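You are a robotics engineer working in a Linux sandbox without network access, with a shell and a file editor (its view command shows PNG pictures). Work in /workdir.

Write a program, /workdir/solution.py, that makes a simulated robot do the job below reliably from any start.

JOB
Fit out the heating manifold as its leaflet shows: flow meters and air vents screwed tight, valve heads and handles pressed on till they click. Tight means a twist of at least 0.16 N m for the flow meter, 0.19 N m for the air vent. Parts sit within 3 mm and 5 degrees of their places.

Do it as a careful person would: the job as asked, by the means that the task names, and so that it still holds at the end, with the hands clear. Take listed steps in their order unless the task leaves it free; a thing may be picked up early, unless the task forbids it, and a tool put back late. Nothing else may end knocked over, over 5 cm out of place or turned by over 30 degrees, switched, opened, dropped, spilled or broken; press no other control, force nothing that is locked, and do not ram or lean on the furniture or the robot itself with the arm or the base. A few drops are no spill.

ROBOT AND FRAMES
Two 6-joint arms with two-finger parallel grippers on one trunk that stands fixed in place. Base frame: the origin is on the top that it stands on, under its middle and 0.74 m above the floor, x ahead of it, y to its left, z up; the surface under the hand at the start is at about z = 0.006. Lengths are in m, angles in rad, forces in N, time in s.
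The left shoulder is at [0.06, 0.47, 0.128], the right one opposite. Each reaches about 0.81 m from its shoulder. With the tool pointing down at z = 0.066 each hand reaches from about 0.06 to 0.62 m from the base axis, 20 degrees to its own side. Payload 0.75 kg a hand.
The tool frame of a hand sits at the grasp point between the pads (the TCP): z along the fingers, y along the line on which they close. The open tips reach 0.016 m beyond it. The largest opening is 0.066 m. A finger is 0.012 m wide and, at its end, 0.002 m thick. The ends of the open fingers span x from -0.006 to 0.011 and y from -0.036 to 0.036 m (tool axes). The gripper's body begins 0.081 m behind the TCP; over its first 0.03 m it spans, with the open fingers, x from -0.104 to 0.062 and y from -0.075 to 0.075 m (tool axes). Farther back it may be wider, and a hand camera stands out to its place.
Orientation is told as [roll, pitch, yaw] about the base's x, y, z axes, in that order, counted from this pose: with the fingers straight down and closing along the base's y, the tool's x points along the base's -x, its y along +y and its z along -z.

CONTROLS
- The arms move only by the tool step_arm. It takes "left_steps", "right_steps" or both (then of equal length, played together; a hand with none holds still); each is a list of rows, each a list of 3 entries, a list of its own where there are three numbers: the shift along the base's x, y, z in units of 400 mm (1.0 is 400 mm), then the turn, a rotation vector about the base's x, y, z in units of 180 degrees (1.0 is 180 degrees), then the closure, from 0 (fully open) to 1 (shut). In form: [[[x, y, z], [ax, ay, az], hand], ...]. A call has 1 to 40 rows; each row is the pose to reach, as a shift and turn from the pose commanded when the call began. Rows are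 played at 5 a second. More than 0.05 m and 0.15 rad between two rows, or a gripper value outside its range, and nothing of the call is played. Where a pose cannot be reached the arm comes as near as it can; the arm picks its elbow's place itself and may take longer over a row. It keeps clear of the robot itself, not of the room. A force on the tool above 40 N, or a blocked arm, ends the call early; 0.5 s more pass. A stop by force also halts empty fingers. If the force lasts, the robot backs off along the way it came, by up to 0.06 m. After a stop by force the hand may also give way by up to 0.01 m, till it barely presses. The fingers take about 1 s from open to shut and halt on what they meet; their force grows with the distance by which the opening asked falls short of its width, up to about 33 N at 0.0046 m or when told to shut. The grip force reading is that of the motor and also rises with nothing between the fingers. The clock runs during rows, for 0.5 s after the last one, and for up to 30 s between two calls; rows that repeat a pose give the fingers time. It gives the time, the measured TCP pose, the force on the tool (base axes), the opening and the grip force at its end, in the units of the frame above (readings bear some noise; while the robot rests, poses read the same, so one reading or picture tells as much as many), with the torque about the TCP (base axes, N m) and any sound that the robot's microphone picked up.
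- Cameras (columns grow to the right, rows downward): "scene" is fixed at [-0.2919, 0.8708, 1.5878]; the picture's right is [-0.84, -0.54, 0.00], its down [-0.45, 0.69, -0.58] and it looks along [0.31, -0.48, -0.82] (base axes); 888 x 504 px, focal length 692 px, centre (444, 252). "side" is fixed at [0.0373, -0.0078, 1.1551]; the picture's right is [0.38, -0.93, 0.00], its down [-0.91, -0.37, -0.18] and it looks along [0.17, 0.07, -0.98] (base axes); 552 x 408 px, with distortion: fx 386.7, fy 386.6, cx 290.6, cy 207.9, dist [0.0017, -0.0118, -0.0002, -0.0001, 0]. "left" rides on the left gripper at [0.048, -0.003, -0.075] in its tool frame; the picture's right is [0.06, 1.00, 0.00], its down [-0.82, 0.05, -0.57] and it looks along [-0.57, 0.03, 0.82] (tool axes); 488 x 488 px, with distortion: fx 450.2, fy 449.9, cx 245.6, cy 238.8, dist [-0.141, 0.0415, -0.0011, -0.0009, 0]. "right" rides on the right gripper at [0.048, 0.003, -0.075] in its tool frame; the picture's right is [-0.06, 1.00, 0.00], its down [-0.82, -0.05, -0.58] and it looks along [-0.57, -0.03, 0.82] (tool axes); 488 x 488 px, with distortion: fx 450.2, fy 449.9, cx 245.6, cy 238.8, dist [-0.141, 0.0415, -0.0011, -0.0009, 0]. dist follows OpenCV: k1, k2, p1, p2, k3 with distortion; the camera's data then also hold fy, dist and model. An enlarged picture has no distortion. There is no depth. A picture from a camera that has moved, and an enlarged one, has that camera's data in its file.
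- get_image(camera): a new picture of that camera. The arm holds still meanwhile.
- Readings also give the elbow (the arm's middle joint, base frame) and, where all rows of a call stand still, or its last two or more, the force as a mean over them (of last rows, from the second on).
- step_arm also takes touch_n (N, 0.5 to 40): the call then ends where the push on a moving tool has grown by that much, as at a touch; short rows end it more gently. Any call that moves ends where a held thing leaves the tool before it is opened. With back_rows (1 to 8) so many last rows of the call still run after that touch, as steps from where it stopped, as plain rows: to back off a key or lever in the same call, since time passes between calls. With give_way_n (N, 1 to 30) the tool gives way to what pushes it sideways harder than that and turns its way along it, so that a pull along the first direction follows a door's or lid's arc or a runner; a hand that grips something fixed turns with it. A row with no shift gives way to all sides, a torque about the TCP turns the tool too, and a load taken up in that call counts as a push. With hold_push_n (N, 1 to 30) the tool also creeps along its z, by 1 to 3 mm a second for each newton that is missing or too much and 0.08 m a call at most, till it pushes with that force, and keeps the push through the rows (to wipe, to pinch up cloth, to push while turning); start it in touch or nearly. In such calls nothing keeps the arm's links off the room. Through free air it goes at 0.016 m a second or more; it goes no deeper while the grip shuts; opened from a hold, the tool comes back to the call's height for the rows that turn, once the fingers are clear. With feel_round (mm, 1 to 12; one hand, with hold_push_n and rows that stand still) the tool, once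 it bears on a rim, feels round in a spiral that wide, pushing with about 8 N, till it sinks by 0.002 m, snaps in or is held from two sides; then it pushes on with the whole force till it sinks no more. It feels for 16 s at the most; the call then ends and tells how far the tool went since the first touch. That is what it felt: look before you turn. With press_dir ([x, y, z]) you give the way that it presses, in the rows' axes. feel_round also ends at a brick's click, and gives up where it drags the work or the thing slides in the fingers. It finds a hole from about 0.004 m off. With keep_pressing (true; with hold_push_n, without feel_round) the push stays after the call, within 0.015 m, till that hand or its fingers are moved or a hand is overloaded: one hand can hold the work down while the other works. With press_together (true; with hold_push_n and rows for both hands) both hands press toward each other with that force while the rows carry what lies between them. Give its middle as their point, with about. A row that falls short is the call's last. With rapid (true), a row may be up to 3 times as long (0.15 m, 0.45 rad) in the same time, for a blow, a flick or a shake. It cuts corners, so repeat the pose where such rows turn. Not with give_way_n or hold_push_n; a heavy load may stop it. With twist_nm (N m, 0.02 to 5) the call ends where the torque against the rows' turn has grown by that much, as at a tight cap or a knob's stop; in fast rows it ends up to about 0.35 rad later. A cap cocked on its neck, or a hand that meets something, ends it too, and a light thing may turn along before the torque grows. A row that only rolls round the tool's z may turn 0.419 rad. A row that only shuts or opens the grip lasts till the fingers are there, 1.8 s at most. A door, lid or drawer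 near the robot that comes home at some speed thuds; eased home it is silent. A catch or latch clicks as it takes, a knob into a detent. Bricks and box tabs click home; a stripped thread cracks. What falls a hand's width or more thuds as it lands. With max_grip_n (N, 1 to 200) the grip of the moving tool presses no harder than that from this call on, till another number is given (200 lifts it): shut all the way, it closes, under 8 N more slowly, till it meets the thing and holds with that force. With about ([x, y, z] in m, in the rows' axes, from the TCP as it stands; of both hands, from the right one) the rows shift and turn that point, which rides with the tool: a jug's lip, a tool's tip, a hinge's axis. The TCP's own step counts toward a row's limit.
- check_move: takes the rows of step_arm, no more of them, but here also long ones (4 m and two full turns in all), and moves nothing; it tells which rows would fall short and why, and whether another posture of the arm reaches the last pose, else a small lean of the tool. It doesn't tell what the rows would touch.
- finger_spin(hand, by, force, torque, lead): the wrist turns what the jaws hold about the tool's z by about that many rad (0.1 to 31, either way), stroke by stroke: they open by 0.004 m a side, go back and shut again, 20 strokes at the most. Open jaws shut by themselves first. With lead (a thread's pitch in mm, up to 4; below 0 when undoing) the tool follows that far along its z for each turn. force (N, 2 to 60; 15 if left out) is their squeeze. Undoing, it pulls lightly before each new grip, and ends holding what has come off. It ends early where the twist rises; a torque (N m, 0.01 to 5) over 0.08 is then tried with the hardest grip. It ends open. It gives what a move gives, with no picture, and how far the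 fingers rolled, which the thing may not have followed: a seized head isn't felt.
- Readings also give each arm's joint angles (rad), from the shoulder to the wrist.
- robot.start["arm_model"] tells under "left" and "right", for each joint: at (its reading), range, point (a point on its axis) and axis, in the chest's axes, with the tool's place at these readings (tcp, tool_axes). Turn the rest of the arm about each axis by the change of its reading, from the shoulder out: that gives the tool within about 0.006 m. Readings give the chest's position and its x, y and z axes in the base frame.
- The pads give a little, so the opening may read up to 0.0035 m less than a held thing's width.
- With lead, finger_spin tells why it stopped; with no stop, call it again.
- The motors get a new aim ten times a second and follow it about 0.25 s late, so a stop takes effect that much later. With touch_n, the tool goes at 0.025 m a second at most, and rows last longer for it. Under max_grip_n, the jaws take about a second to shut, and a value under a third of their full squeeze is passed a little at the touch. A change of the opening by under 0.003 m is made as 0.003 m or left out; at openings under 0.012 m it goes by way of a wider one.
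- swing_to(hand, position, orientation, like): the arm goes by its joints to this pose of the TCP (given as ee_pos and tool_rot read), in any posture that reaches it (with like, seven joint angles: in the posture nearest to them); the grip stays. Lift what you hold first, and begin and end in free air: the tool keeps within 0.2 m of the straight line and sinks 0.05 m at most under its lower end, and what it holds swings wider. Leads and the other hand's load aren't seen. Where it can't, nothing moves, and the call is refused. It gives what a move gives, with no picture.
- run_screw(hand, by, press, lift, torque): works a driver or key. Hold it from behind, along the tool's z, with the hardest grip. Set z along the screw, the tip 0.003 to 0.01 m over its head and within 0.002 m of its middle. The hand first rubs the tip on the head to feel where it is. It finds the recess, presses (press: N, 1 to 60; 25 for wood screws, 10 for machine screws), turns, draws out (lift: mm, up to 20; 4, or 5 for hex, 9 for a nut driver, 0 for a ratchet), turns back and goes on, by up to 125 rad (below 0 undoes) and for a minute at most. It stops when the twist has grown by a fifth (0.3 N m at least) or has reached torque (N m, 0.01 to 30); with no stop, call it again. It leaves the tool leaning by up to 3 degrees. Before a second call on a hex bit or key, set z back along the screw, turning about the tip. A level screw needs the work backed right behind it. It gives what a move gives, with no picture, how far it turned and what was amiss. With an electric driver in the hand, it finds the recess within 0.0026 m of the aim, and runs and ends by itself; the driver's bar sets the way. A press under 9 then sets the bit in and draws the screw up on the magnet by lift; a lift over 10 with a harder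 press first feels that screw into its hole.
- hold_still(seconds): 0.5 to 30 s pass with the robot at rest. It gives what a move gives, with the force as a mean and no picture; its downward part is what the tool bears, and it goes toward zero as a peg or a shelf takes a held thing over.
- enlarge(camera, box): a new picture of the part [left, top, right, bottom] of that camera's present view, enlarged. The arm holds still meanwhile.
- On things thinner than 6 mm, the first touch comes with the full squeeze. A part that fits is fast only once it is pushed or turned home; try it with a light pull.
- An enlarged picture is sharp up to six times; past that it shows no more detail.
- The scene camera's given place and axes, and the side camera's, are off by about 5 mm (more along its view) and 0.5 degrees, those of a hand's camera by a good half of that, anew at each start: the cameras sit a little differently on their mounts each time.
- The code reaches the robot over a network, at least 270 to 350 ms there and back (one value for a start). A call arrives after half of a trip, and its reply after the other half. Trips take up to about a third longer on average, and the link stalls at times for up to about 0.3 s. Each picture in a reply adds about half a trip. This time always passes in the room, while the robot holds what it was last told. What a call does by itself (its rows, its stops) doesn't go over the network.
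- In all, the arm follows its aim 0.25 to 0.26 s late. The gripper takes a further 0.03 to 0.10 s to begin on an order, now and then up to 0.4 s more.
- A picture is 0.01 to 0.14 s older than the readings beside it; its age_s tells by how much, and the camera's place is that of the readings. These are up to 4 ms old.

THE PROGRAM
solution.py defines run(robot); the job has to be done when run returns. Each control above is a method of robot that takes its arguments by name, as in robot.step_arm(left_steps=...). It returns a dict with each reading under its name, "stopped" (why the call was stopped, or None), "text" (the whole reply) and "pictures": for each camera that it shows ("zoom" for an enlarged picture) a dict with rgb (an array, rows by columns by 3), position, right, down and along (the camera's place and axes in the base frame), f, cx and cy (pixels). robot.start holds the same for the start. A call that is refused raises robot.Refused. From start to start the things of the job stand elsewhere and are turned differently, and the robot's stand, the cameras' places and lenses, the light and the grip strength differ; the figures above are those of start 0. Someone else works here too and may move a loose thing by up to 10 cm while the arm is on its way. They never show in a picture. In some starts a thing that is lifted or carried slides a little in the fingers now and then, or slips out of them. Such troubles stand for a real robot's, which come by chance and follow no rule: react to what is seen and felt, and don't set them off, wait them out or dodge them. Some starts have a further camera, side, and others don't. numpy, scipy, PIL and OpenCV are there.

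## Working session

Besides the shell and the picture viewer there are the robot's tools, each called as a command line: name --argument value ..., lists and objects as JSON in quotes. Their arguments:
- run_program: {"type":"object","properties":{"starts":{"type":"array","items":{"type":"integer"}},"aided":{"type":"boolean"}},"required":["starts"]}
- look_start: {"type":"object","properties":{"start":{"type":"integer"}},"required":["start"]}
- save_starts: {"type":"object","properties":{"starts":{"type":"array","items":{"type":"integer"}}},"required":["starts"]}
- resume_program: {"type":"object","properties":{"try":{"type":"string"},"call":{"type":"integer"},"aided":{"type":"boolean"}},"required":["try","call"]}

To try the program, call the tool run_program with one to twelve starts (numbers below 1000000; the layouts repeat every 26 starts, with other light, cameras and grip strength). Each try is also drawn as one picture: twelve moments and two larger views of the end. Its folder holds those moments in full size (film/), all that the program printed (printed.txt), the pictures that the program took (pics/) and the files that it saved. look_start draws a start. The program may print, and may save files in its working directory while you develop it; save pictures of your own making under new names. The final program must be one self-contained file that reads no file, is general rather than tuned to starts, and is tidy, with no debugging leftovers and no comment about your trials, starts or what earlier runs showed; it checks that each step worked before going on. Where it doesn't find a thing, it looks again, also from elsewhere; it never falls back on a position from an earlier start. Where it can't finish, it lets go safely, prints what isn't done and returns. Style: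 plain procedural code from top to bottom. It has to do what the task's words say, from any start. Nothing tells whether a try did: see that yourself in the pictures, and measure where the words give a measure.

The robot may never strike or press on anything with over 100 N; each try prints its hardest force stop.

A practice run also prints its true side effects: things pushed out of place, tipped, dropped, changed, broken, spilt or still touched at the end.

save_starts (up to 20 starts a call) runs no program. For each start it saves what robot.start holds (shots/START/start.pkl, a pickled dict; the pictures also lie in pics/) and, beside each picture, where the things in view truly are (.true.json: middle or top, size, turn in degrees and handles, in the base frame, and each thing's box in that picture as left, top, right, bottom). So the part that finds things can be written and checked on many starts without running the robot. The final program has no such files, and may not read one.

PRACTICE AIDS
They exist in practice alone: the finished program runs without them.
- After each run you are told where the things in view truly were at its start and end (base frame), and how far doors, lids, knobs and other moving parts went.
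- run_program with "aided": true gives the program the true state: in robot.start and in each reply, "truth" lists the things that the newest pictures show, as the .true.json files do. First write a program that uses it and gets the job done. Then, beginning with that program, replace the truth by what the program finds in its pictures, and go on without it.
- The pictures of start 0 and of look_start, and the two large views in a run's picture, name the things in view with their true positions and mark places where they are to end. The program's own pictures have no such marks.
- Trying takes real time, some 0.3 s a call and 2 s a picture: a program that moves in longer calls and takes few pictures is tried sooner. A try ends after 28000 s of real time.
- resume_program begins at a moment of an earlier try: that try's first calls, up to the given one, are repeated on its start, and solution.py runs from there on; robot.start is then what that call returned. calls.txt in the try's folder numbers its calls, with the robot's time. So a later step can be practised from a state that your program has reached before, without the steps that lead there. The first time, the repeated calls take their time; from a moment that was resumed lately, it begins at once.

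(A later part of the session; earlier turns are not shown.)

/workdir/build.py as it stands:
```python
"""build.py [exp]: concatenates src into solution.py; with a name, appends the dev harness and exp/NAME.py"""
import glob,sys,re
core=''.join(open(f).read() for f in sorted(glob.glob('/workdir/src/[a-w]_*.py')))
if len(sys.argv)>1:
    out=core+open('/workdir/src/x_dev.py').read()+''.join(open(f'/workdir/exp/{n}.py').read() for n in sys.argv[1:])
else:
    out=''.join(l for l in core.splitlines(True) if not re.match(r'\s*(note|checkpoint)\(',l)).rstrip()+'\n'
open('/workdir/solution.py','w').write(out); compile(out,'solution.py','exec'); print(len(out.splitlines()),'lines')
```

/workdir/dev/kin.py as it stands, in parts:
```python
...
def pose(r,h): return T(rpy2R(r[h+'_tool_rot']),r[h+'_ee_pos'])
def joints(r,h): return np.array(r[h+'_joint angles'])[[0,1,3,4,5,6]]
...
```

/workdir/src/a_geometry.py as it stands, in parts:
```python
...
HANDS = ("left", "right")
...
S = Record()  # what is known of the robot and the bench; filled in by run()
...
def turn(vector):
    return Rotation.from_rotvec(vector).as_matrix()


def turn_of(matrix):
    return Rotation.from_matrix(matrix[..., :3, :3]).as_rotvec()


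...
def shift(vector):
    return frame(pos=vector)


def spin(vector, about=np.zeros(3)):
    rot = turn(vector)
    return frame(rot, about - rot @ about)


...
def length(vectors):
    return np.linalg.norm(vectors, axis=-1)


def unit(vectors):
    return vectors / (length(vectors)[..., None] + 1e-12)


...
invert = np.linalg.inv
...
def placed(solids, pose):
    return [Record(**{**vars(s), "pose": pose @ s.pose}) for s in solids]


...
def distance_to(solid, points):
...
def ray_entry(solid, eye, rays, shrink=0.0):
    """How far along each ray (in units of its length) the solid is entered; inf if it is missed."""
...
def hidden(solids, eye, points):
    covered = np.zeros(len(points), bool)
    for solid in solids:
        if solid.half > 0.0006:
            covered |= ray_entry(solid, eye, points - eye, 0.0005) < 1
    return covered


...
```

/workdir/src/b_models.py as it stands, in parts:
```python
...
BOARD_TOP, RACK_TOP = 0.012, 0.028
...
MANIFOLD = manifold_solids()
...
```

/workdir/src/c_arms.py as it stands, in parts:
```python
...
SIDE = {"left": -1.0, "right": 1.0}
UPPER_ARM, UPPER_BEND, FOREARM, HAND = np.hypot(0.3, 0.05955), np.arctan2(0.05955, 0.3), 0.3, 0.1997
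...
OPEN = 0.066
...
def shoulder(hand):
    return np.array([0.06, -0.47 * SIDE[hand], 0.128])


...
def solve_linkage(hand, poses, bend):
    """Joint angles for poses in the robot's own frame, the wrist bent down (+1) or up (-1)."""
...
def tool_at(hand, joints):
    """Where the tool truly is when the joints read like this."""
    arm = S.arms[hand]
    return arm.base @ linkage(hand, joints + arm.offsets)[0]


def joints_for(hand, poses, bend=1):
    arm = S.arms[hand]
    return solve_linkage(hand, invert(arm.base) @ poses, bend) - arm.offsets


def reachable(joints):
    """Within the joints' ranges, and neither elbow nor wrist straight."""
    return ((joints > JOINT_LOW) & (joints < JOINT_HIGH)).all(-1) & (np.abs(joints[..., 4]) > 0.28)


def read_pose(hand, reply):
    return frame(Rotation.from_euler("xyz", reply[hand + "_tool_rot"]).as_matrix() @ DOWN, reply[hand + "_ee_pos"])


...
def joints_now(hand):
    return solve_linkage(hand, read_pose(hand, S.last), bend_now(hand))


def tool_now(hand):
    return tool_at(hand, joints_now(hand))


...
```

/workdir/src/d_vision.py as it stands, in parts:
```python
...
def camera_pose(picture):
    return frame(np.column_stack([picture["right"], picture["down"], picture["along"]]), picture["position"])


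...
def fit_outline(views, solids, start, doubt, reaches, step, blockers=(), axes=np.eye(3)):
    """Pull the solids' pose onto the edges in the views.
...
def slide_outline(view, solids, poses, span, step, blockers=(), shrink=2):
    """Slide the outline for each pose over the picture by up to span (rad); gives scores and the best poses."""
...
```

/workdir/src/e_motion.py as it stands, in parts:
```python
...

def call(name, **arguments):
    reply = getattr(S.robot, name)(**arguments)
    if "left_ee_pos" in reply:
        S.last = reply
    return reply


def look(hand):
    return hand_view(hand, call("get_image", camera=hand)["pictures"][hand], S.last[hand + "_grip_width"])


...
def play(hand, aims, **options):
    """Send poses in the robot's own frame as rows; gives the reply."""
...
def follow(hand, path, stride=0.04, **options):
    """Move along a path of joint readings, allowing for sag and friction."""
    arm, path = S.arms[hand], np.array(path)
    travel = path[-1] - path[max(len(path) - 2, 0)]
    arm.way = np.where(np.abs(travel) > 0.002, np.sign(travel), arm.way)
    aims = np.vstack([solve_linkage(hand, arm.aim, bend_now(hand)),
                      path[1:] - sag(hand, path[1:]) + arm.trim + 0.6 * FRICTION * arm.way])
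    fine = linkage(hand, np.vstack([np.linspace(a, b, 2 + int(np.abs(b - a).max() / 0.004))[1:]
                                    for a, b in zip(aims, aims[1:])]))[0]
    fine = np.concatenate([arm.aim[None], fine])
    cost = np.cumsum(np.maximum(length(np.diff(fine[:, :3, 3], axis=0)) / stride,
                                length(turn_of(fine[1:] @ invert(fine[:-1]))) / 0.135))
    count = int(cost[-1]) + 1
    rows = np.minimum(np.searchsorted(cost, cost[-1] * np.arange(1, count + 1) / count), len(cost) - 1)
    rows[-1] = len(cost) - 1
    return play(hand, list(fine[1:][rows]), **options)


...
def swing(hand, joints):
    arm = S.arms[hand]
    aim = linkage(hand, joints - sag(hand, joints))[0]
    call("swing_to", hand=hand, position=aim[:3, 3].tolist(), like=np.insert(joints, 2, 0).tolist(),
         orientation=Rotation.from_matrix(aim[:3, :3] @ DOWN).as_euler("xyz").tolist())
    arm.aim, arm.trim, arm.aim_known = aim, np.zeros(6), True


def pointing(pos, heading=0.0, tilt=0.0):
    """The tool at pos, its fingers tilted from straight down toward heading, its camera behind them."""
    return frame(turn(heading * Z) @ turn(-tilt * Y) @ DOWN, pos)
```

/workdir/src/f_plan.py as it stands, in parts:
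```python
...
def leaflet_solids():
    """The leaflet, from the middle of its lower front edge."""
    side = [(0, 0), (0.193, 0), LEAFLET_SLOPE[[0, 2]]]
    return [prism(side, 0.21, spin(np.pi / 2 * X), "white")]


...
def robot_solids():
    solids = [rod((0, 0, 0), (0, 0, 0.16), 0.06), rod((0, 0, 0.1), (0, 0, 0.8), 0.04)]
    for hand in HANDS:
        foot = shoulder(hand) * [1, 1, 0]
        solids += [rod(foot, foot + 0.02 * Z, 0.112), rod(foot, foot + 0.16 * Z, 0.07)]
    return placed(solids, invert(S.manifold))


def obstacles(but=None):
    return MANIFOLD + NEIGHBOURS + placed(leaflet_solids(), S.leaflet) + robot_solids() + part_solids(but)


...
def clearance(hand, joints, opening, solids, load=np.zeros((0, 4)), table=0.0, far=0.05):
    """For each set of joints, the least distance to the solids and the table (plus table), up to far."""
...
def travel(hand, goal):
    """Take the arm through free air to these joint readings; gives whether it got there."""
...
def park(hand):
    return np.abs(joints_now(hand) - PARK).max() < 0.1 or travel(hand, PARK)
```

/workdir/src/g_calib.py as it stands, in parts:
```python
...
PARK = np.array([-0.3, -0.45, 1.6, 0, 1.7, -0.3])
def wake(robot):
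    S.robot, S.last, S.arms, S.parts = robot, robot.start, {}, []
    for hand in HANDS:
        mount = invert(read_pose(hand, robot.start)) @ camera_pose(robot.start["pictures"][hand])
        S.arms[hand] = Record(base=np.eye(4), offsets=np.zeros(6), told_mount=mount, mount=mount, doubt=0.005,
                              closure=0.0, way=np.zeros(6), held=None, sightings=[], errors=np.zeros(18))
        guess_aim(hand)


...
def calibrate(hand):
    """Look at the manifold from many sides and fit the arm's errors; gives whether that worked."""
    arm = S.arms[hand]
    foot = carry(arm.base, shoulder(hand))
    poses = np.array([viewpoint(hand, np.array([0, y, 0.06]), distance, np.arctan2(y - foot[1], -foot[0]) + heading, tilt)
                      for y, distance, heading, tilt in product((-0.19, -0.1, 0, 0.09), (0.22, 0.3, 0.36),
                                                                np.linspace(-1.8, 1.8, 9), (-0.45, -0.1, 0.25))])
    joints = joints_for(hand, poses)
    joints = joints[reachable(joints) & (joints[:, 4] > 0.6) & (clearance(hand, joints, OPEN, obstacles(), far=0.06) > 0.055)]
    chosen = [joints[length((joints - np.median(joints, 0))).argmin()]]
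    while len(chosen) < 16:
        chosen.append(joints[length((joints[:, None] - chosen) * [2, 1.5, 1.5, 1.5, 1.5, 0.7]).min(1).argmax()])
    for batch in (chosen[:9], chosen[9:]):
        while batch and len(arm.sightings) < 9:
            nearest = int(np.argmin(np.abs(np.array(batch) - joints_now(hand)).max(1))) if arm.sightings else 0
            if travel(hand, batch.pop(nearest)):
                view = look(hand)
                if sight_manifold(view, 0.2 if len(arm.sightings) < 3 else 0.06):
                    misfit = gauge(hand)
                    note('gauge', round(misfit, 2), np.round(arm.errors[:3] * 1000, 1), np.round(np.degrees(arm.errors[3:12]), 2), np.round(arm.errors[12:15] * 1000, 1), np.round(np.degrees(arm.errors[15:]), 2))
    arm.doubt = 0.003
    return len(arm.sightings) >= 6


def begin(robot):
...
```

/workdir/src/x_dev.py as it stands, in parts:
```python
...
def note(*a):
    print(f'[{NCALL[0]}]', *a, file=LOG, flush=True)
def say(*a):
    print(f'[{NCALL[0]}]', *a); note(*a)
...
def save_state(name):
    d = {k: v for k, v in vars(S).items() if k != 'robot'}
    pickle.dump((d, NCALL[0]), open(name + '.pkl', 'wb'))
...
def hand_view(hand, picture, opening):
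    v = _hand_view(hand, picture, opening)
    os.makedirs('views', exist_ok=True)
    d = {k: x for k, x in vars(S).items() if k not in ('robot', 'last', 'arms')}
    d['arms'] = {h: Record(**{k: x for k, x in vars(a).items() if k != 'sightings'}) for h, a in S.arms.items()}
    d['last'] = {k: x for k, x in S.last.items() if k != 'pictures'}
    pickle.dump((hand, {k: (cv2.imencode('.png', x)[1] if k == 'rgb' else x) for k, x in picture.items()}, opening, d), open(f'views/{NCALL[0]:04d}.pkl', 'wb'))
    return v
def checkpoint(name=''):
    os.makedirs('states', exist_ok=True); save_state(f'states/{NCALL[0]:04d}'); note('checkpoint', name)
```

View /workdir/tmp/a.png

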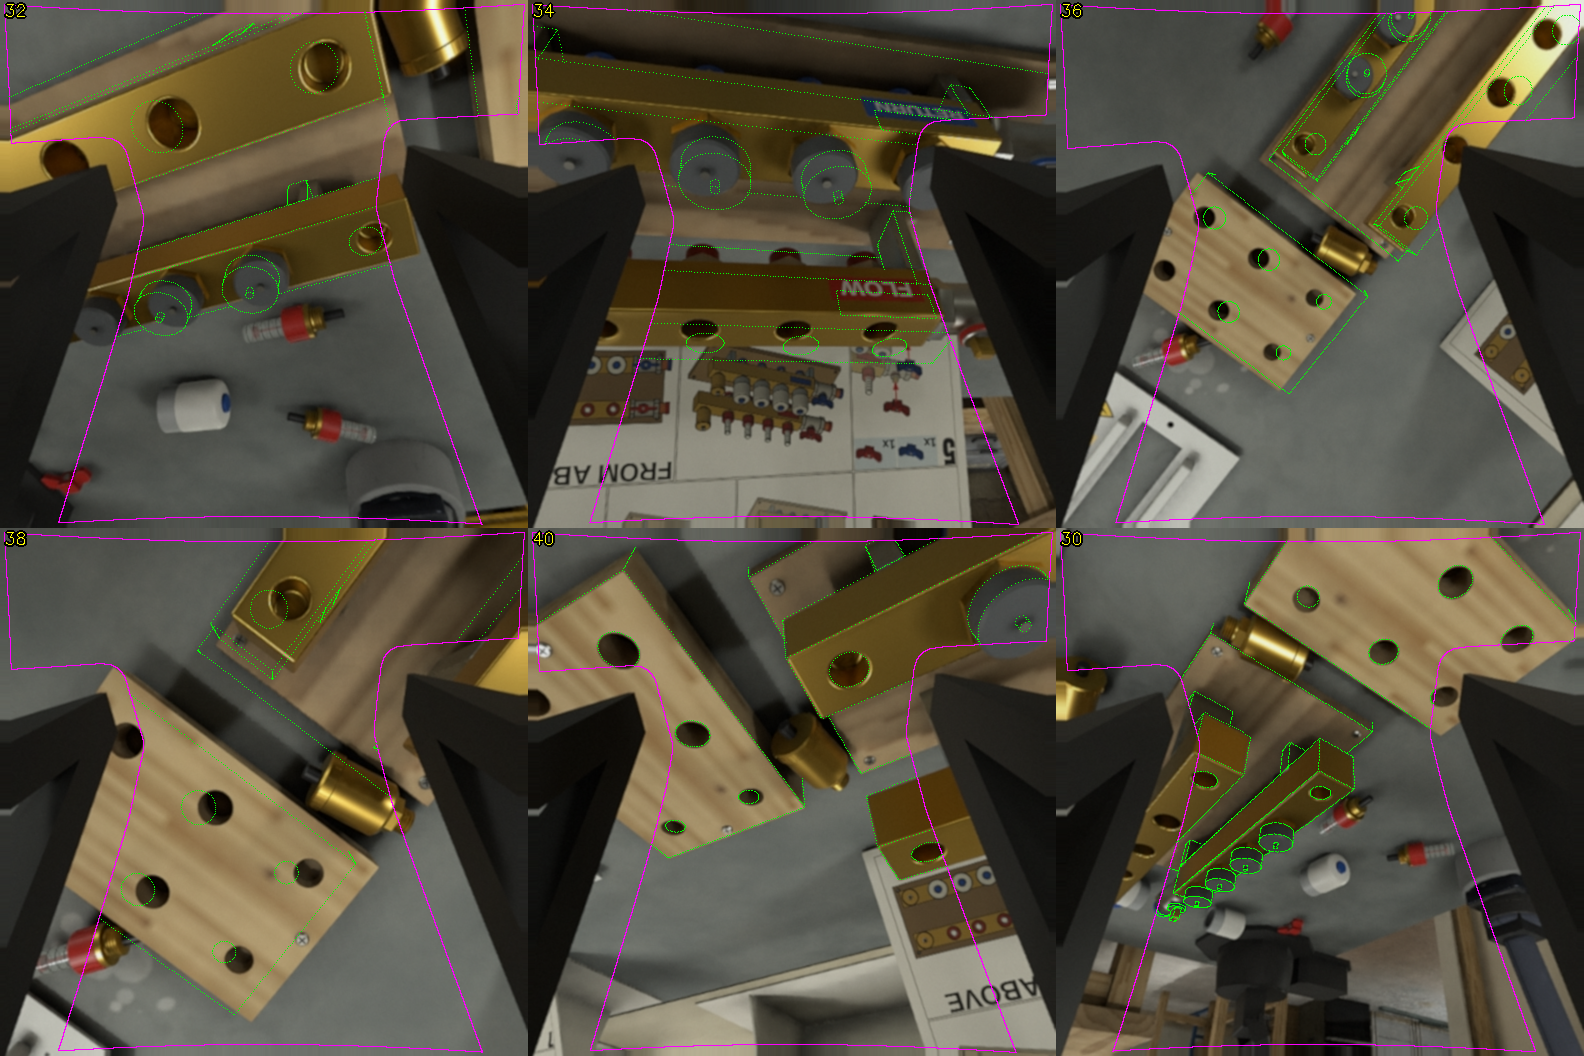

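```bash
cd /workdir && cat > tmp/t.py <<'E'
exec(open('/workdir/dev/lib.py').read())
for f in sorted(glob.glob('runs/016_start1/views/*.pkl')):
    hand,pic,opening,d=pickle.load(open(f,'rb')); vars(S).update(d); a=S.arms[hand]
    M=camera_pose(pic)@invert(a.told_mount); R=read_pose(hand,S.last); q=np.array(S.last[hand+'_joint angles'])[[0,1,3,4,5,6]]
    print(f[-8:-4],hand,pic['age_s'],np.round((M[:3,3]-R[:3,3])*1000,1),np.round(np.degrees(turn_of(M@invert(R))),2),'ik-read',np.round((joints_now(hand)-q)*1000),'read-aim',np.round((q-solve_linkage(hand,a.aim,1))*1000),q)
E
python3 tmp/t.py; grep -E "^\[(31|33|35|37|39)\]" runs/016_start1/log.txt | cut -c1-250
```

```text
0005 left 0.02 [0.5 0.2 0.1] [-0.12 -0.11  0.07] ik-read [ 0.  0. -0.  0.  1.  0.] read-aim [-4.  5. 23.  1. -5. -7.] [0.937 0.157 1.281 0.005 1.801 0.002]
0007 left 0.048 [ 0.2  1.  -1.2] [-0.17 -0.19  0.08] ik-read [-2.  0. -1.  1.  0. -2.] read-aim [15. 19. -7. -5. 16. 10.] [ 0.819 -0.279  2.114 -0.003  1.063  0.016]
0009 left 0.03 [ 0.7  0.2 -0.1] [ 0.11 -0.19  0.31] ik-read [-1. -1.  1.  0.  0.  1.] read-aim [-2.  2. 19.  6. -1. -9.] [ 1.29  -0.136  1.782 -0.239  1.45   1.41 ]
0011 left 0.037 [-0.5 -1.5  0.5] [-0.2   0.42  0.04] ik-read [ 1.  1. -1. -0.  1.  2.] read-aim [ 3.  4. 23. -9. -5. -9.] [0.588 0.106 1.627 0.45  1.415 1.506]
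0013 left 0.048 [-0.1 -0.7  0.7] [ 0.19  0.23 -0.1 ] ik-read [ 1. -3.  3. -3. -3.  0.] read-aim [-4.  9. 17. -2. -1. -7.] [0.764 0.541 0.48  0.508 2.032 1.881]
0015 left 0.045 [ 1.1  0.1 -0.5] [ 0.12 -0.34 -0.06] ik-read [-0. -2.  6.  0. -6.  0.] read-aim [-4. 10. 17.  8.  5.  4.] [ 1.304  0.853  0.468 -0.213  1.702  1.059]
0017 left 0.03 [ 1.1 -0.1 -0.7] [-0.25  0.09 -0.14] ik-read [-1. -1.  0.  2. -1.  1.] read-aim [ 13.  20.   2. -12.  -2.  14.] [ 0.182 -0.157  1.669  0.241  1.62  -1.499]
0019 left 0.031 [ 2.3 -0.6  0.1] [-0.01  0.11  0.09] ik-read [-0. -2.  2.  1. -1. -1.] read-aim [-4.  6. 23.  4. -6. 10.] [ 0.59   0.278  0.925 -0.089  1.895 -2.026]
0021 left 0.049 [ 2.6 -1.9  0.6] [-0.57 -0.16 -0.13] ik-read [-0.  0. -2. -0.  2.  0.] read-aim [ 2.  5. 31.  7. -2.  2.] [ 1.192  0.695  0.702 -0.442  1.696 -1.719]
0024 right 0.027 [0.1 0.4 0. ] [-0.03  0.13 -0.03] ik-read [-1. -1.  2.  0. -3.  1.] read-aim [ 0.  8. 23.  0. -5. -6.] [0.941 0.272 1.363 0.002 1.609 0.002]
0026 right 0.022 [-0.1 -0.1  0.4] [ 0.05 -0.02  0.06] ik-read [-1.  0.  1.  2.  0.  1.] read-aim [ 5. 18. -1. -9.  5.  5.] [ 0.583 -0.279  1.773  0.171  1.478 -0.801]
0028 right 0.041 [ 0.3 -0.3  0.8] [-0.19  0.   -0.06] ik-read [-0.  0.  1. -0. -1.  2.] read-aim [-4.  8. 16.  7.  3.  2.] [ 1.107  0.318  1.318 -0.443  1.492 -1.585]
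0030 right 0.039 [-0.5  0.6  0.3] [0.09 0.35 0.02] ik-read [-1.  0. -0.  1.  1.  0.] read-aim [  4.   9.   9. -14.   4.   9.] [ 0.52   0.346  1.143  0.232  1.696 -1.733]
0032 right 0.037 [2.5 3.1 4.9] [ 1.06 -0.62 -0.03] ik-read [-0. -1.  3.  1. -2.  3.] read-aim [-3.  4. 35.  0.  5. -2.] [ 0.976  0.819  0.44  -0.099  1.871 -1.885]
0034 right 0.02 [1.3 4.5 4. ] [ 1.42 -0.38 -0.13] ik-read [ 1.  1. -4. -0.  1.  1.] read-aim [ -8.  18.  13.   3.  16. -11.] [ 1.302  0.899  0.391 -0.22   1.752  1.035]
0036 right 0.026 [0.2 0.1 1.9] [ 0.17 -0.2  -0.12] ik-read [-1. -1.  4. -1. -1.  0.] read-aim [  0.  35. -13.   2.  12.   6.] [0.77  0.614 0.361 0.52  2.084 1.918]
0038 right 0.038 [-1.7 -2.8 -5.7] [-0.78  0.65 -0.1 ] ik-read [-1. -1.  0. -1. -2.  1.] read-aim [ 2. 34.  3.  3. 10. -0.] [0.754 0.38  1.257 0.454 1.513 1.592]
0040 right 0.029 [ 0.7  0.1 -0. ] [-0.11 -0.22 -0.05] ik-read [ 1.  0. -0. -0.  1. -0.] read-aim [-3. 17. -3.  8.  5. -4.] [ 1.223  0.374  1.297 -0.241  1.487  1.665]
0043 left 0.052 [1.1 0.1 0.3] [-0.05 -0.13 -0.03] ik-read [ 1. -0. -1.  2. -1.  1.] read-aim [-1. 11. 18. -1. -4. -4.] [1.265 0.435 1.342 0.01  1.538 0.164]
0056 left 0.029 [ 0.2 -0.8  1.4] [-0.08  0.25 -0.15] ik-read [ 1.  1. -0. -6. -0.  8.] read-aim [ 2. 24. 23.  6. -0. -7.] [1.122 0.185 2.117 1.105 0.34  1.581]
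0060 left 0.03 [ 0.7 -0.9 -0.7] [-0.09 -0.07  0.07] ik-read [-1.  1. -0. -1. -1.  3.] read-aim [-12.  -8.  34.   6. -10.  -6.] [ 1.093  0.028  1.951 -0.906  0.948  1.485]
0088 left 0.051 [0.9 0.2 0.2] [-0.07 -0.13  0.06] ik-read [-0. -1.  0.  0. -2.  1.] read-aim [-5. 33. 13. -1.  5. -8.] [ 0.764  0.309  1.37  -0.042  1.445 -0.028]
[31]   > step_arm {'right_steps': 7} p=[  30.5 -119.6  186.3] F=[-5.1, -7.5, -1.1] T=[-0.06, 0.09, -0.06] w=0.066 ff=0.0   
[33]   > step_arm {'right_steps': 22} p=[-97.8 -13.3 167.6] F=[-2.5, -8.7, -2.8] T=[-0.09, 0.07, 0.04] w=0.066 ff=0.1   
[35]   > step_arm {'right_steps': 13} p=[ -12.8 -173.6  340.4] F=[5.2, 5.9, 3.1] T=[0.0, 0.08, 0.0] w=0.066 ff=0.1   
[37]   > step_arm {'right_steps': 5} p=[  -9.8 -179.4  194.1] F=[5.0, 4.9, 0.6] T=[0.05, 0.08, -0.05] w=0.066 ff=0.1   
[39]   > step_arm {'right_steps': 7} p=[ -92.8 -145.4  168.5] F=[0.6, 3.6, 2.8] T=[-0.07, 0.07, 0.05] w=0.066 ff=0.1   
```

```bash
cd /workdir && python3 - <<'E'
s=open('src/e_motion.py').read()
old=s[s.index("    count = int(cost[-1]) + 1"):s.index("    return play(hand, list(fine[1:][rows]), **options)")]
new="""    count = int(cost[-1] + 1 + EASE[0] * min(cost[-1], 3))
    pace = np.minimum(np.arange(count, 0, -1) / 4, 1) ** (1.5 * EASE[0])
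    rows = np.append(np.searchsorted(cost, cost[-1] * np.cumsum(pace)[:-1] / pace.sum()), len(cost) - 1)
"""
s=s.replace(old,new).replace("def call(name","EASE = [1]\ndef call(name")
open('src/e_motion.py','w').write(s)
E
cat > exp/e2.py <<'E'
def run(robot):
    wake(robot)
    for hand in HANDS: swing(hand, PARK)
    d,n=pickle.load(open('/workdir/runs/013_start1/states/0050.pkl','rb')); S.manifold=d['manifold']; S.leaflet=shift((0.17,0,0)); h='right'
    a=S.arms[h]; b=d['arms'][h]; a.base,a.offsets,a.mount=b.base,b.offsets,b.mount; S.arms['left'].base=invert(S.manifold)
    Q=np.array([[0.52,0.35,1.14,0.24,1.7,-1.73],[0.97,0.82,0.42,-0.1,1.88,-1.88],[0.77,0.62,0.36,0.52,2.09,1.93],[0.75,0.38,1.27,0.45,1.51,1.59]])
    for ease in (0,1):
        EASE[0]=ease
        for q in Q:
            travel(h,q); R=tool_now(h); out=[]; t0=S.last['t']
            for i in range(5):
                v=look(h); st=slide_outline(v,MANIFOLD,[np.eye(4)],0.08,0.005)[0][1]
                f=fit_outline([v],MANIFOLD,st,[0.015]*3+[0.04]*3,(10,7,5,3,2,2),0.004); tr=invert(f.pose)@v.tool
                out.append(f"{np.round((v.tool-R)[:3,3]*1000,1)} {np.round((tr-v.tool)[:3,3]*1000,1)}")
                if i==3: call('hold_still',seconds=2)
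            say(ease,q[2],*out,round(S.last['t']-t0,1))
E
python3 build.py e2
```

```text
854 lines
```

run_program --starts '[1]'

```text
start 1: the program ran to its end; ended at 89 s after 58 calls; force stops 0; side effects: none; picture: runs/017_start1/film.png
truly, at the start (base frame, m): flow meter middle [0.177, -0.243, 0.013], turned -125.0 degrees; flow meter middle [0.212, 0.035, 0.013], turned 89.0 degrees; flow meter middle [0.096, 0.04, 0.013], turned -123.0 degrees; flow meter middle [0.314, -0.262, 0.013], turned -125.0 degrees; air vent middle [0.384, -0.089, 0.016], turned -72.0 degrees; air vent middle [0.479, 0.039, 0.017], turned 170.0 degrees; valve head middle [0.156, 0.14, 0.02], turned 83.0 degrees; valve head middle [0.47, 0.206, 0.02], turned -44.0 degrees; valve head middle [0.179, 0.361, 0.02], turned -1.0 degrees; valve head middle [0.338, 0.351, 0.02], turned 167.0 degrees; valve handle middle [0.075, 0.333, 0.008], turned 93.0 degrees; valve handle middle [0.34, 0.421, 0.008], turned 146.0 degrees; cover screw middle [0.215, -0.355, 0.016], turned -90.0 degrees; manifold leaflet middle [0.614, 0.105, 0.133], turned -90.0 degrees; cover screw middle [0.215, -0.395, 0.016], turned -90.0 degrees; consumer unit cover middle [0.355, -0.43, 0.013], turned -90.0 degrees
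truly, at the end (base frame, m): flow meter middle [0.177, -0.243, 0.013], turned -125.0 degrees; flow meter middle [0.212, 0.035, 0.013], turned 89.0 degrees; flow meter middle [0.096, 0.04, 0.013], turned -123.0 degrees; flow meter middle [0.314, -0.262, 0.013], turned -125.0 degrees; air vent middle [0.384, -0.089, 0.016], turned -72.0 degrees; air vent middle [0.479, 0.039, 0.017], turned 170.0 degrees; valve head middle [0.156, 0.14, 0.02], turned 83.0 degrees; valve head middle [0.47, 0.206, 0.02], turned -44.0 degrees; valve head middle [0.179, 0.361, 0.02], turned -1.0 degrees; valve head middle [0.338, 0.351, 0.02], turned 167.0 degrees; valve handle middle [0.075, 0.333, 0.008], turned 93.0 degrees; valve handle middle [0.34, 0.421, 0.008], turned 146.0 degrees; cover screw middle [0.215, -0.355, 0.016], turned -90.0 degrees; manifold leaflet middle [0.614, 0.105, 0.133], turned -90.0 degrees; cover screw middle [0.215, -0.395, 0.016], turned -90.0 degrees; consumer unit cover middle [0.355, -0.43, 0.013], turned -90.0 degrees
[9] 0 1.14 [ 0.4 -0.1 -0. ] [-1.4 -1.1 -0.8] [ 0.4  0.  -0. ] [-1.3 -1.2 -0.7] [0.6 0.  0.1] [-1.2 -1.1 -0.8] [0.7 0.1 0.2] [-1.3 -1.2 -0.8] [0.9 0.4 0.4] [-1.4 -1.3 -0.8] 5.6
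[16] 0 0.42 [2.5 3.2 4.1] [1.1 2.  8. ] [2.1 2.8 2.6] [-0.8 -1.  -1.5] [2.  2.8 2.5] [-0.8 -1.  -1.5] [2.  2.7 2.4] [-0.8 -0.9 -1.5] [1.9 2.7 2. ] [-0.7 -1.  -1.6] 5.4
[23] 0 0.36 [1.9 1.  4.8] [3.3 2.7 9.4] [0.7 1.1 0.6] [5.  3.5 0. ] [0.7 1.  2.2] [5.4 3.5 4.1] [0.8 0.9 2.3] [5.2 3.9 3.9] [0.9 0.9 2.4] [4.9 3.7 4. ] 5.5
[30] 0 1.27 [ 0.5 -0.2 -0.6] [ 0.6 -0.4 -0.4] [ 0.5 -0.3 -0.6] [ 0.5 -0.6 -0.2] [ 0.5 -0.3 -0.6] [ 0.  -1.3  0.4] [ 0.5 -0.4 -0.6] [ 0.1 -1.2  0.3] [ 0.4 -0.7 -0.5] [ 0.5 -0.7 -0.2] 5.6
[37] 1 1.14 [-0.  -0.3  0.5] [-1.1 -1.3 -0.7] [ 0.  -0.3  0.8] [-1.  -1.2 -0.7] [ 0.1 -0.3  1. ] [-1.1 -1.2 -0.7] [ 0.1 -0.3  0.9] [-1.  -1.2 -0.4] [ 0.4 -0.4  2. ] [-1.2 -1.4 -0.5] 5.6
[44] 1 0.42 [0.2 0.1 0.6] [-0.9 -1.  -0.9] [-0.   0.  -0.2] [-0.9 -1.  -1.5] [-0.  -0.  -0.4] [-0.9 -1.  -1.5] [-0.1 -0.  -0.5] [-1.  -1.  -1.6] [-0.3 -0.1 -1.4] [-0.9 -1.1 -1.6] 5.2
[51] 1 0.36 [ 0.5 -0.   4.2] [ 1.1 -0.7  5.8] [ 0.7 -0.1  2.2] [ 0.7 -1.3 -2.6] [ 0.8 -0.   2.1] [ 0.8 -1.4 -2.5] [ 0.9 -0.   2. ] [ 0.7 -1.3 -2.7] [ 1.3 -0.2  1.3] [ 0.4 -1.3 -2.5] 5.5
[58] 1 1.27 [1.1 0.3 1.5] [ 0.4 -0.3 -0.6] [1.1 0.4 1.5] [ 0.4 -0.4 -0.4] [1.2 0.4 1.6] [ 0.3 -0.4 -0.5] [1.2 0.5 1.7] [ 0.4 -0.4 -0.6] [1.6 0.8 1.8] [ 0.6 -0.4 -0.2] 5.3
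```

```bash
cd /workdir && python3 - <<'E'
s=open('src/e_motion.py').read()
s=s.replace('''    return hand_view(hand, call("get_image", camera=hand)["pictures"][hand], S.last[hand + "_grip_width"])
''','''    """A view from the hand's camera, taken once the arm has come to rest."""
    for _ in range(4):
        picture = call("get_image", camera=hand)["pictures"][hand]
        drift = invert(read_pose(hand, S.last) @ S.arms[hand].told_mount) @ camera_pose(picture)
        if length(drift[:3, 3]) < 0.0012 and length(turn_of(drift)) < 0.006:
            break
        call("hold_still", seconds=1.0)
    return hand_view(hand, picture, S.last[hand + "_grip_width"])
''')
open('src/e_motion.py','w').write(s)
E
cat > exp/e2.py <<'E'
def run(robot):
    wake(robot)
    for hand in HANDS: swing(hand, PARK)
    d,n=pickle.load(open('/workdir/runs/013_start1/states/0050.pkl','rb')); S.manifold=d['manifold']; S.leaflet=shift((0.17,0,0)); h='right'
    a=S.arms[h]; b=d['arms'][h]; a.base,a.offsets,a.mount=b.base,b.offsets,b.mount; S.arms['left'].base=invert(S.manifold)
    def measure(tag):
        call('hold_still',seconds=1); v=look(h); st=slide_outline(v,MANIFOLD,[np.eye(4)],0.08,0.005)[0][1]
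        f=fit_outline([v],MANIFOLD,st,[0.015]*3+[0.04]*3,(10,7,5,3,2,2),0.003); tr=invert(f.pose)@v.tool
        R=turn(v.joints[0]*Z); note('M',tag,round(f.share,2),np.round((tr-v.tool)[:3,3]@R*1000,1),np.round(np.degrees(turn_of(tr@invert(v.tool)))@R,2))
    for P in (pointing((-0.045,-0.17,0.2),1.0),pointing((0.0,-0.17,0.2),1.0,-0.3),pointing((-0.07,-0.17,0.19),1.0,0.3)):
        q=joints_for(h,P); travel(h,q); note('M pose',q); measure('arrive')
        for ease in (1,0):
          for j in range(6):
            for s in (1,-1):
                if not ease and j in (0,3,5): continue
                EASE[0]=1; q2=q+np.eye(6)[j]*s*[0.15,0.08,0.1,0.3,0.3,0.4][j]*(1 if ease else 1)
                if not ease: q2[1]-=0.1
                follow(h,[q,q2]); EASE[0]=ease; follow(h,[q2,q]); measure(f'e{ease} j{j} {s:+d}')
        EASE[0]=1
E
python3 build.py e2
```

```text
864 lines
```

run_program --starts '[1]'

```text
start 1: the program ran to its end; ended at 313 s after 228 calls; force stops 0; side effects: none; picture: runs/018_start1/film.png
truly, at the start (base frame, m): flow meter middle [0.177, -0.243, 0.013], turned -125.0 degrees; flow meter middle [0.212, 0.035, 0.013], turned 89.0 degrees; flow meter middle [0.096, 0.04, 0.013], turned -123.0 degrees; flow meter middle [0.314, -0.262, 0.013], turned -125.0 degrees; air vent middle [0.384, -0.089, 0.016], turned -72.0 degrees; air vent middle [0.479, 0.039, 0.017], turned 170.0 degrees; valve head middle [0.156, 0.14, 0.02], turned 83.0 degrees; valve head middle [0.47, 0.206, 0.02], turned -44.0 degrees; valve head middle [0.179, 0.361, 0.02], turned -1.0 degrees; valve head middle [0.338, 0.351, 0.02], turned 167.0 degrees; valve handle middle [0.075, 0.333, 0.008], turned 93.0 degrees; valve handle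 middle [0.34, 0.421, 0.008], turned 146.0 degrees; cover screw middle [0.215, -0.355, 0.016], turned -90.0 degrees; manifold leaflet middle [0.614, 0.105, 0.133], turned -90.0 degrees; cover screw middle [0.215, -0.395, 0.016], turned -90.0 degrees; consumer unit cover middle [0.355, -0.43, 0.013], turned -90.0 degrees
truly, at the end (base frame, m): flow meter middle [0.177, -0.243, 0.013], turned -125.0 degrees; flow meter middle [0.212, 0.035, 0.013], turned 89.0 degrees; flow meter middle [0.096, 0.04, 0.013], turned -123.0 degrees; flow meter middle [0.314, -0.262, 0.013], turned -125.0 degrees; air vent middle [0.384, -0.089, 0.016], turned -72.0 degrees; air vent middle [0.479, 0.039, 0.017], turned 170.0 degrees; valve head middle [0.156, 0.14, 0.02], turned 83.0 degrees; valve head middle [0.47, 0.206, 0.02], turned -44.0 degrees; valve head middle [0.179, 0.361, 0.02], turned -1.0 degrees; valve head middle [0.338, 0.351, 0.02], turned 167.0 degrees; valve handle middle [0.075, 0.333, 0.008], turned 93.0 degrees; valve handle middle [0.34, 0.421, 0.008], turned 146.0 degrees; cover screw middle [0.215, -0.355, 0.016], turned -90.0 degrees; cover screw middle [0.215, -0.395, 0.016], turned -90.0 degrees; manifold leaflet middle [0.614, 0.105, 0.133], turned -90.0 degrees; consumer unit cover middle [0.355, -0.43, 0.013], turned -90.0 degrees
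```

```bash
cd /workdir && grep " M " runs/018_start1/log.txt | cut -d' ' -f3- | pr -3 -t -w 210
```

```text
pose [ 1.0264  0.402   1.1231 -0.0449  1.6613  0.0339]		      pose [ 0.955   0.9353  0.209  -0.0685  2.3408 -0.0538]		    pose [ 1.0823  0.145   1.5605 -0.0694  1.1822  0.0979]
arrive 0.72 [ 0.3 -0.4	0.2] [0.14 0.15 0.09]			      arrive 0.73 [-0.4 -1.  -0.2] [ 0.36 -0.09 -0.07]			    arrive 0.71 [-0.  -0.3  0.7] [0.   0.08 0.08]
e1 j0 +1 0.72 [ 0.4 -0.6  0.3] [0.15 0.13 0.12]			      e1 j0 +1 0.72 [-0.3 -0.6 -0.2] [ 0.28 -0.08 -0.1 ]		    e1 j0 +1 0.72 [-0.1 -0.3  0.5] [-0.05  0.08	 0.09]
e1 j0 -1 0.72 [ 0.5 -0.7  0.2] [0.13 0.12 0.05]			      e1 j0 -1 0.65 [ 0.3 -0.6 -0.9] [ 0.27  0.2  -0.22]		    e1 j0 -1 0.71 [-0.2 -0.1  0.6] [-0.11  0.05	 0.07]
e1 j1 +1 0.74 [ 0.4 -1.	  0.3] [0.21 0.16 0.1 ]			      e1 j1 +1 0.58 [-1.6 -0.2	0.5] [ 0.27 -0.17 -0.14]		    e1 j1 +1 0.71 [-0.3 -0.   0.5] [-0.1   0.06	 0.06]
e1 j1 -1 0.71 [ 0.3 -0.7  0.2] [0.14 0.13 0.1 ]			      e1 j1 -1 0.63 [-0.8 -0.3 -0.1] [ 0.3   0.14 -0.25]		    e1 j1 -1 0.71 [ 0.2 -0.3  0.5] [0.05 0.13 0.1 ]
e1 j2 +1 0.74 [ 0.5 -0.8  0.2] [0.18 0.14 0.08]			      e1 j2 +1 0.65 [-1.  -0.4 -0.4] [ 0.36  0.07 -0.19]		    e1 j2 +1 0.7 [-0.1 -0.3  0.6] [0.03 0.13 0.08]
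e1 j2 -1 0.73 [ 0.5 -0.6  0.1] [0.17 0.16 0.09]			      e1 j2 -1 0.59 [-0.9 -0.5 -0.9] [ 0.45  0.21 -0.19]		    e1 j2 -1 0.7 [ 0.  -0.2  0.7] [0.02 0.09 0.07]
e1 j3 +1 0.73 [ 0.2 -0.6  0.2] [0.16 0.09 0.07]			      e1 j3 +1 0.63 [-0.5  0.  -0.5] [ 0.16  0.1  -0.26]		    e1 j3 +1 0.7 [ 0.2 -0.   0.4] [-0.03  0.13	0.02]
e1 j3 -1 0.73 [ 0.3 -0.5  0.1] [0.14 0.1  0.08]			      e1 j3 -1 0.67 [-1.8  0.2 -0.2] [ 0.21 -0.22 -0.15]		    e1 j3 -1 0.7 [ 0.  -0.2  0.5] [-0.	  0.13	0.1 ]
e1 j4 +1 0.72 [ 0.3 -0.7  0.1] [0.16 0.14 0.09]			      e1 j4 +1 0.66 [-1.7  0.  -0.1] [ 0.33 -0.19 -0.1 ]		    e1 j4 +1 0.71 [ 0.	-0.1  0.4] [-0.03  0.13	 0.04]
e1 j4 -1 0.72 [ 0.5 -0.4  0.3] [0.16 0.15 0.11]			      e1 j4 -1 0.62 [-2.7  0.1 -0.2] [ 0.35 -0.21 -0.17]		    e1 j4 -1 0.7 [-0.  -0.1  0.3] [-0.02  0.14 -0.  ]
e1 j5 +1 0.73 [ 0.4 -0.5 -0. ] [0.13 0.11 0.12]			      e1 j5 +1 0.68 [-1.9 -0.1 -0.1] [ 0.31 -0.19 -0.13]		    e1 j5 +1 0.71 [-0.1	 0.1  0.4] [-0.03  0.1	 0.04]
e1 j5 -1 0.74 [ 0.3 -0.6  0.5] [0.16 0.14 0.13]			      e1 j5 -1 0.59 [-1.8 -0.5 -0.2] [ 0.45 -0.	  -0.18]		    e1 j5 -1 0.7 [-0.1 -0.   0.4] [-0.05  0.07	0.04]
e0 j1 +1 0.72 [ 0.4 -0.7  0.3] [0.21 0.15 0.1 ]			      e0 j1 +1 0.64 [-0.9 -0.7 -0.1] [ 0.43  0.05 -0.16]		    e0 j1 +1 0.69 [ 0.1 -0.1  0.5] [-0.01  0.13	 0.08]
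e0 j1 -1 0.72 [ 0.4 -0.6  0.3] [0.18 0.09 0.09]			      e0 j1 -1 0.62 [-0.8 -1.6 -0.2] [0.77 0.12 0.04]			    e0 j1 -1 0.7 [0.1 0.  0.6] [0.   0.19 0.03]
e0 j2 +1 0.73 [ 0.6 -1.	  0.4] [0.18 0.16 0.11]			      e0 j2 +1 0.66 [-2.1 -0.7 -0.3] [ 0.55 -0.26 -0.02]		    e0 j2 +1 0.71 [-0.1 -0.1  0.4] [0.02 0.09 0.04]
e0 j2 -1 0.71 [ 0.3 -0.8  0.4] [0.24 0.13 0.12]			      e0 j2 -1 0.61 [-0.9 -1.7 -0.4] [ 0.78  0.12 -0.02]		    e0 j2 -1 0.69 [ 0.1 -0.3  0.4] [0.05 0.14 0.1 ]
e0 j4 +1 0.71 [ 0.8 -0.7  0.2] [0.19 0.21 0.11]			      e0 j4 +1 0.64 [-1.7 -0.1	0.5] [ 0.36 -0.09 -0.11]		    e0 j4 +1 0.71 [ 0.	-0.3  0.5] [0.02 0.1  0.1 ]
e0 j4 -1 0.71 [ 0.5 -0.5  0.4] [0.13 0.19 0.12]			      e0 j4 -1 0.55 [-2.5 -0.8 -1.6] [ 0.73  0.23 -0.24]		    e0 j4 -1 0.71 [ 0.	-0.   0.6] [0.	 0.13 0.05]
```

```bash
cd /workdir && python3 - <<'E'
s=open('src/e_motion.py').read()
s=s.replace("EASE = [1]\n","").replace("EASE[0] * min(cost[-1], 3)","min(cost[-1], 3)").replace("(1.5 * EASE[0])","1.5")
open('src/e_motion.py','w').write(s)
s=open('src/a_geometry.py').read()
s=s.replace('''    covered = np.zeros(len(points), bool)
    for solid in solids:
        if solid.half > 0.0006:
            covered |= ray_entry(solid, eye, points - eye, 0.0005) < 1
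    return covered
''','''    """Which of the points the solids cover, seen from eye."""
    covered, rays = np.zeros(len(points), bool), points - eye
    solids = [s for s in solids if s.half > 0.0006]
    if not solids or not len(points):
        return covered
    centres = np.array([s.pose[:3, 3] for s in solids]) - eye
    aside = (centres ** 2).sum(1) - ((unit(rays) @ centres.T) ** 2).max(0)
    for solid, squared in zip(solids, aside):
        if squared < solid.radius ** 2 + solid.half ** 2:
            covered |= ray_entry(solid, eye, rays, 0.0005) < 1
    return covered
''')
open('src/a_geometry.py','w').write(s)
s=open('src/g_calib.py').read()
s=s.replace("(joints[:, 4] > 0.6) &","(joints[:, 4] > 0.6) & (joints[:, 2] > 0.65) &")
s=s.replace("""                view = look(hand)
                if sight""","""                view = look(hand)
                S.views.append(view)
                if sight""")
s=s.replace("S.robot, S.last, S.arms, S.parts = robot, robot.start, {}, []","S.robot, S.last, S.arms, S.parts, S.views = robot, robot.start, {}, [], []")
s=s.replace("""    arm.doubt = 0.003
""","""    arm.doubt = 0.0015
    for view in S.views:
        view.pose = tool_at(view.hand, view.joints) @ S.arms[view.hand].mount
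""")
open('src/g_calib.py','w').write(s)
s=open('src/x_dev.py').read()
s=s.replace("if k != 'robot'}","if k not in ('robot', 'views')}").replace("('robot', 'last', 'arms')","('robot', 'last', 'arms', 'views')")
open('src/x_dev.py','w').write(s)
E
cat > src/h_survey.py <<'E'
# ---------------------------------------------------------------- looking over the bench

def bench_cells():
    """Points at a part's height all over the bench where a part may lie."""
    cells = np.array(list(product(np.arange(-0.34, 0.27, 0.02), np.arange(-0.44, 0.53, 0.02), [0.018])))
    cells[distance_to(MANIFOLD[0], cells) < 0.0065, 2] += BOARD_TOP
    cells[distance_to(MANIFOLD[1], cells) < 0, 2] += RACK_TOP
    solids = MANIFOLD + placed(leaflet_solids(), S.leaflet) + robot_solids()
    return cells[np.min([distance_to(s, cells) for s in solids], 0) > 0.008]


def cells_shown(pose, cells, solids):
    """Which cells a hand's camera at this pose shows well, clear of its open fingers."""
    local = (cells - pose[:3, 3]) @ pose[:3, :3]
    u, v = np.abs(local[:, 0] / local[:, 2]), local[:, 1] / local[:, 2]
    shown = ((local[:, 2] > 0.1) & (length(local) < 0.52) & (np.abs(v) < 0.47)
             & ((u < 0.2 + 0.25 * np.maximum(v, 0)) | (v < -0.36) & (u < 0.45))
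             & (unit(pose[:3, 3] - cells)[:, 2] > 0.7))
    shown[shown] = ~hidden(solids, pose[:3, 3], cells[shown])
    return shown


def survey_stations(hand, cells):
    """Postures high over the bench, and the cells that each shows."""
    poses = []
    for swing_angle, reach, tilt, roll in product(np.linspace(-0.1, 1.28, 9), (0.2, 0.29, 0.38, 0.46), (-0.45, -0.1, 0.3),
                                                  (-2.8, -1.5, 0, 1.5, 2.8)):
        heading = SIDE[hand] * swing_angle
        wrist = shoulder(hand) + reach * turn(heading * Z) @ X + (0.43 - 0.3 * reach) * Z
        poses.append(pointing(wrist, heading, tilt) @ spin(roll * Z) @ shift(HAND * Z))
    joints = solve_linkage(hand, np.array(poses), 1)
    joints = joints[reachable(joints) & (joints[:, 2] > 0.6) & (clearance(hand, joints, OPEN, obstacles()) > 0.04)]
    solids = [s for s in obstacles() if max(s.radius, s.half) > 0.02]
    return joints, np.array([cells_shown(pose, cells, solids) for pose in tool_at(hand, joints) @ S.arms[hand].mount])


E
cat > exp/survey.py <<'E'
def run(robot):
    begin(robot); S.leaflet=shift((0.17 if S.manifold[1,3]<0.025 or S.manifold[1,3]>0.07 else 0.09,0.03,0))
    cells=bench_cells(); seen=sum(cells_shown(v.pose,cells,obstacles()).astype(int) for v in S.views); n=0
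    st={h:survey_stations(h,cells) for h in HANDS}
    for h in HANDS[::-1]:
        J,shown=st[h]; mine=(cells[:,1]+S.manifold[1,3])*SIDE[h]<0.03
        for k in range(10):
            gain=shown@(0.25**seen*np.where(mine,1,0.3)); i=(gain/(1+0.1*np.abs(J-joints_now(h)).max(1))).argmax(); note('gain',gain[i],(seen==0).sum())
            if gain[i]<8: break
            if travel(h,J[i]): look(h); seen+=shown[i]; n+=1
            shown[i]=False
        park(h)
    checkpoint(); say(n,(seen==0).sum(),len(cells))
E
python3 build.py survey
```

```text
902 lines
```

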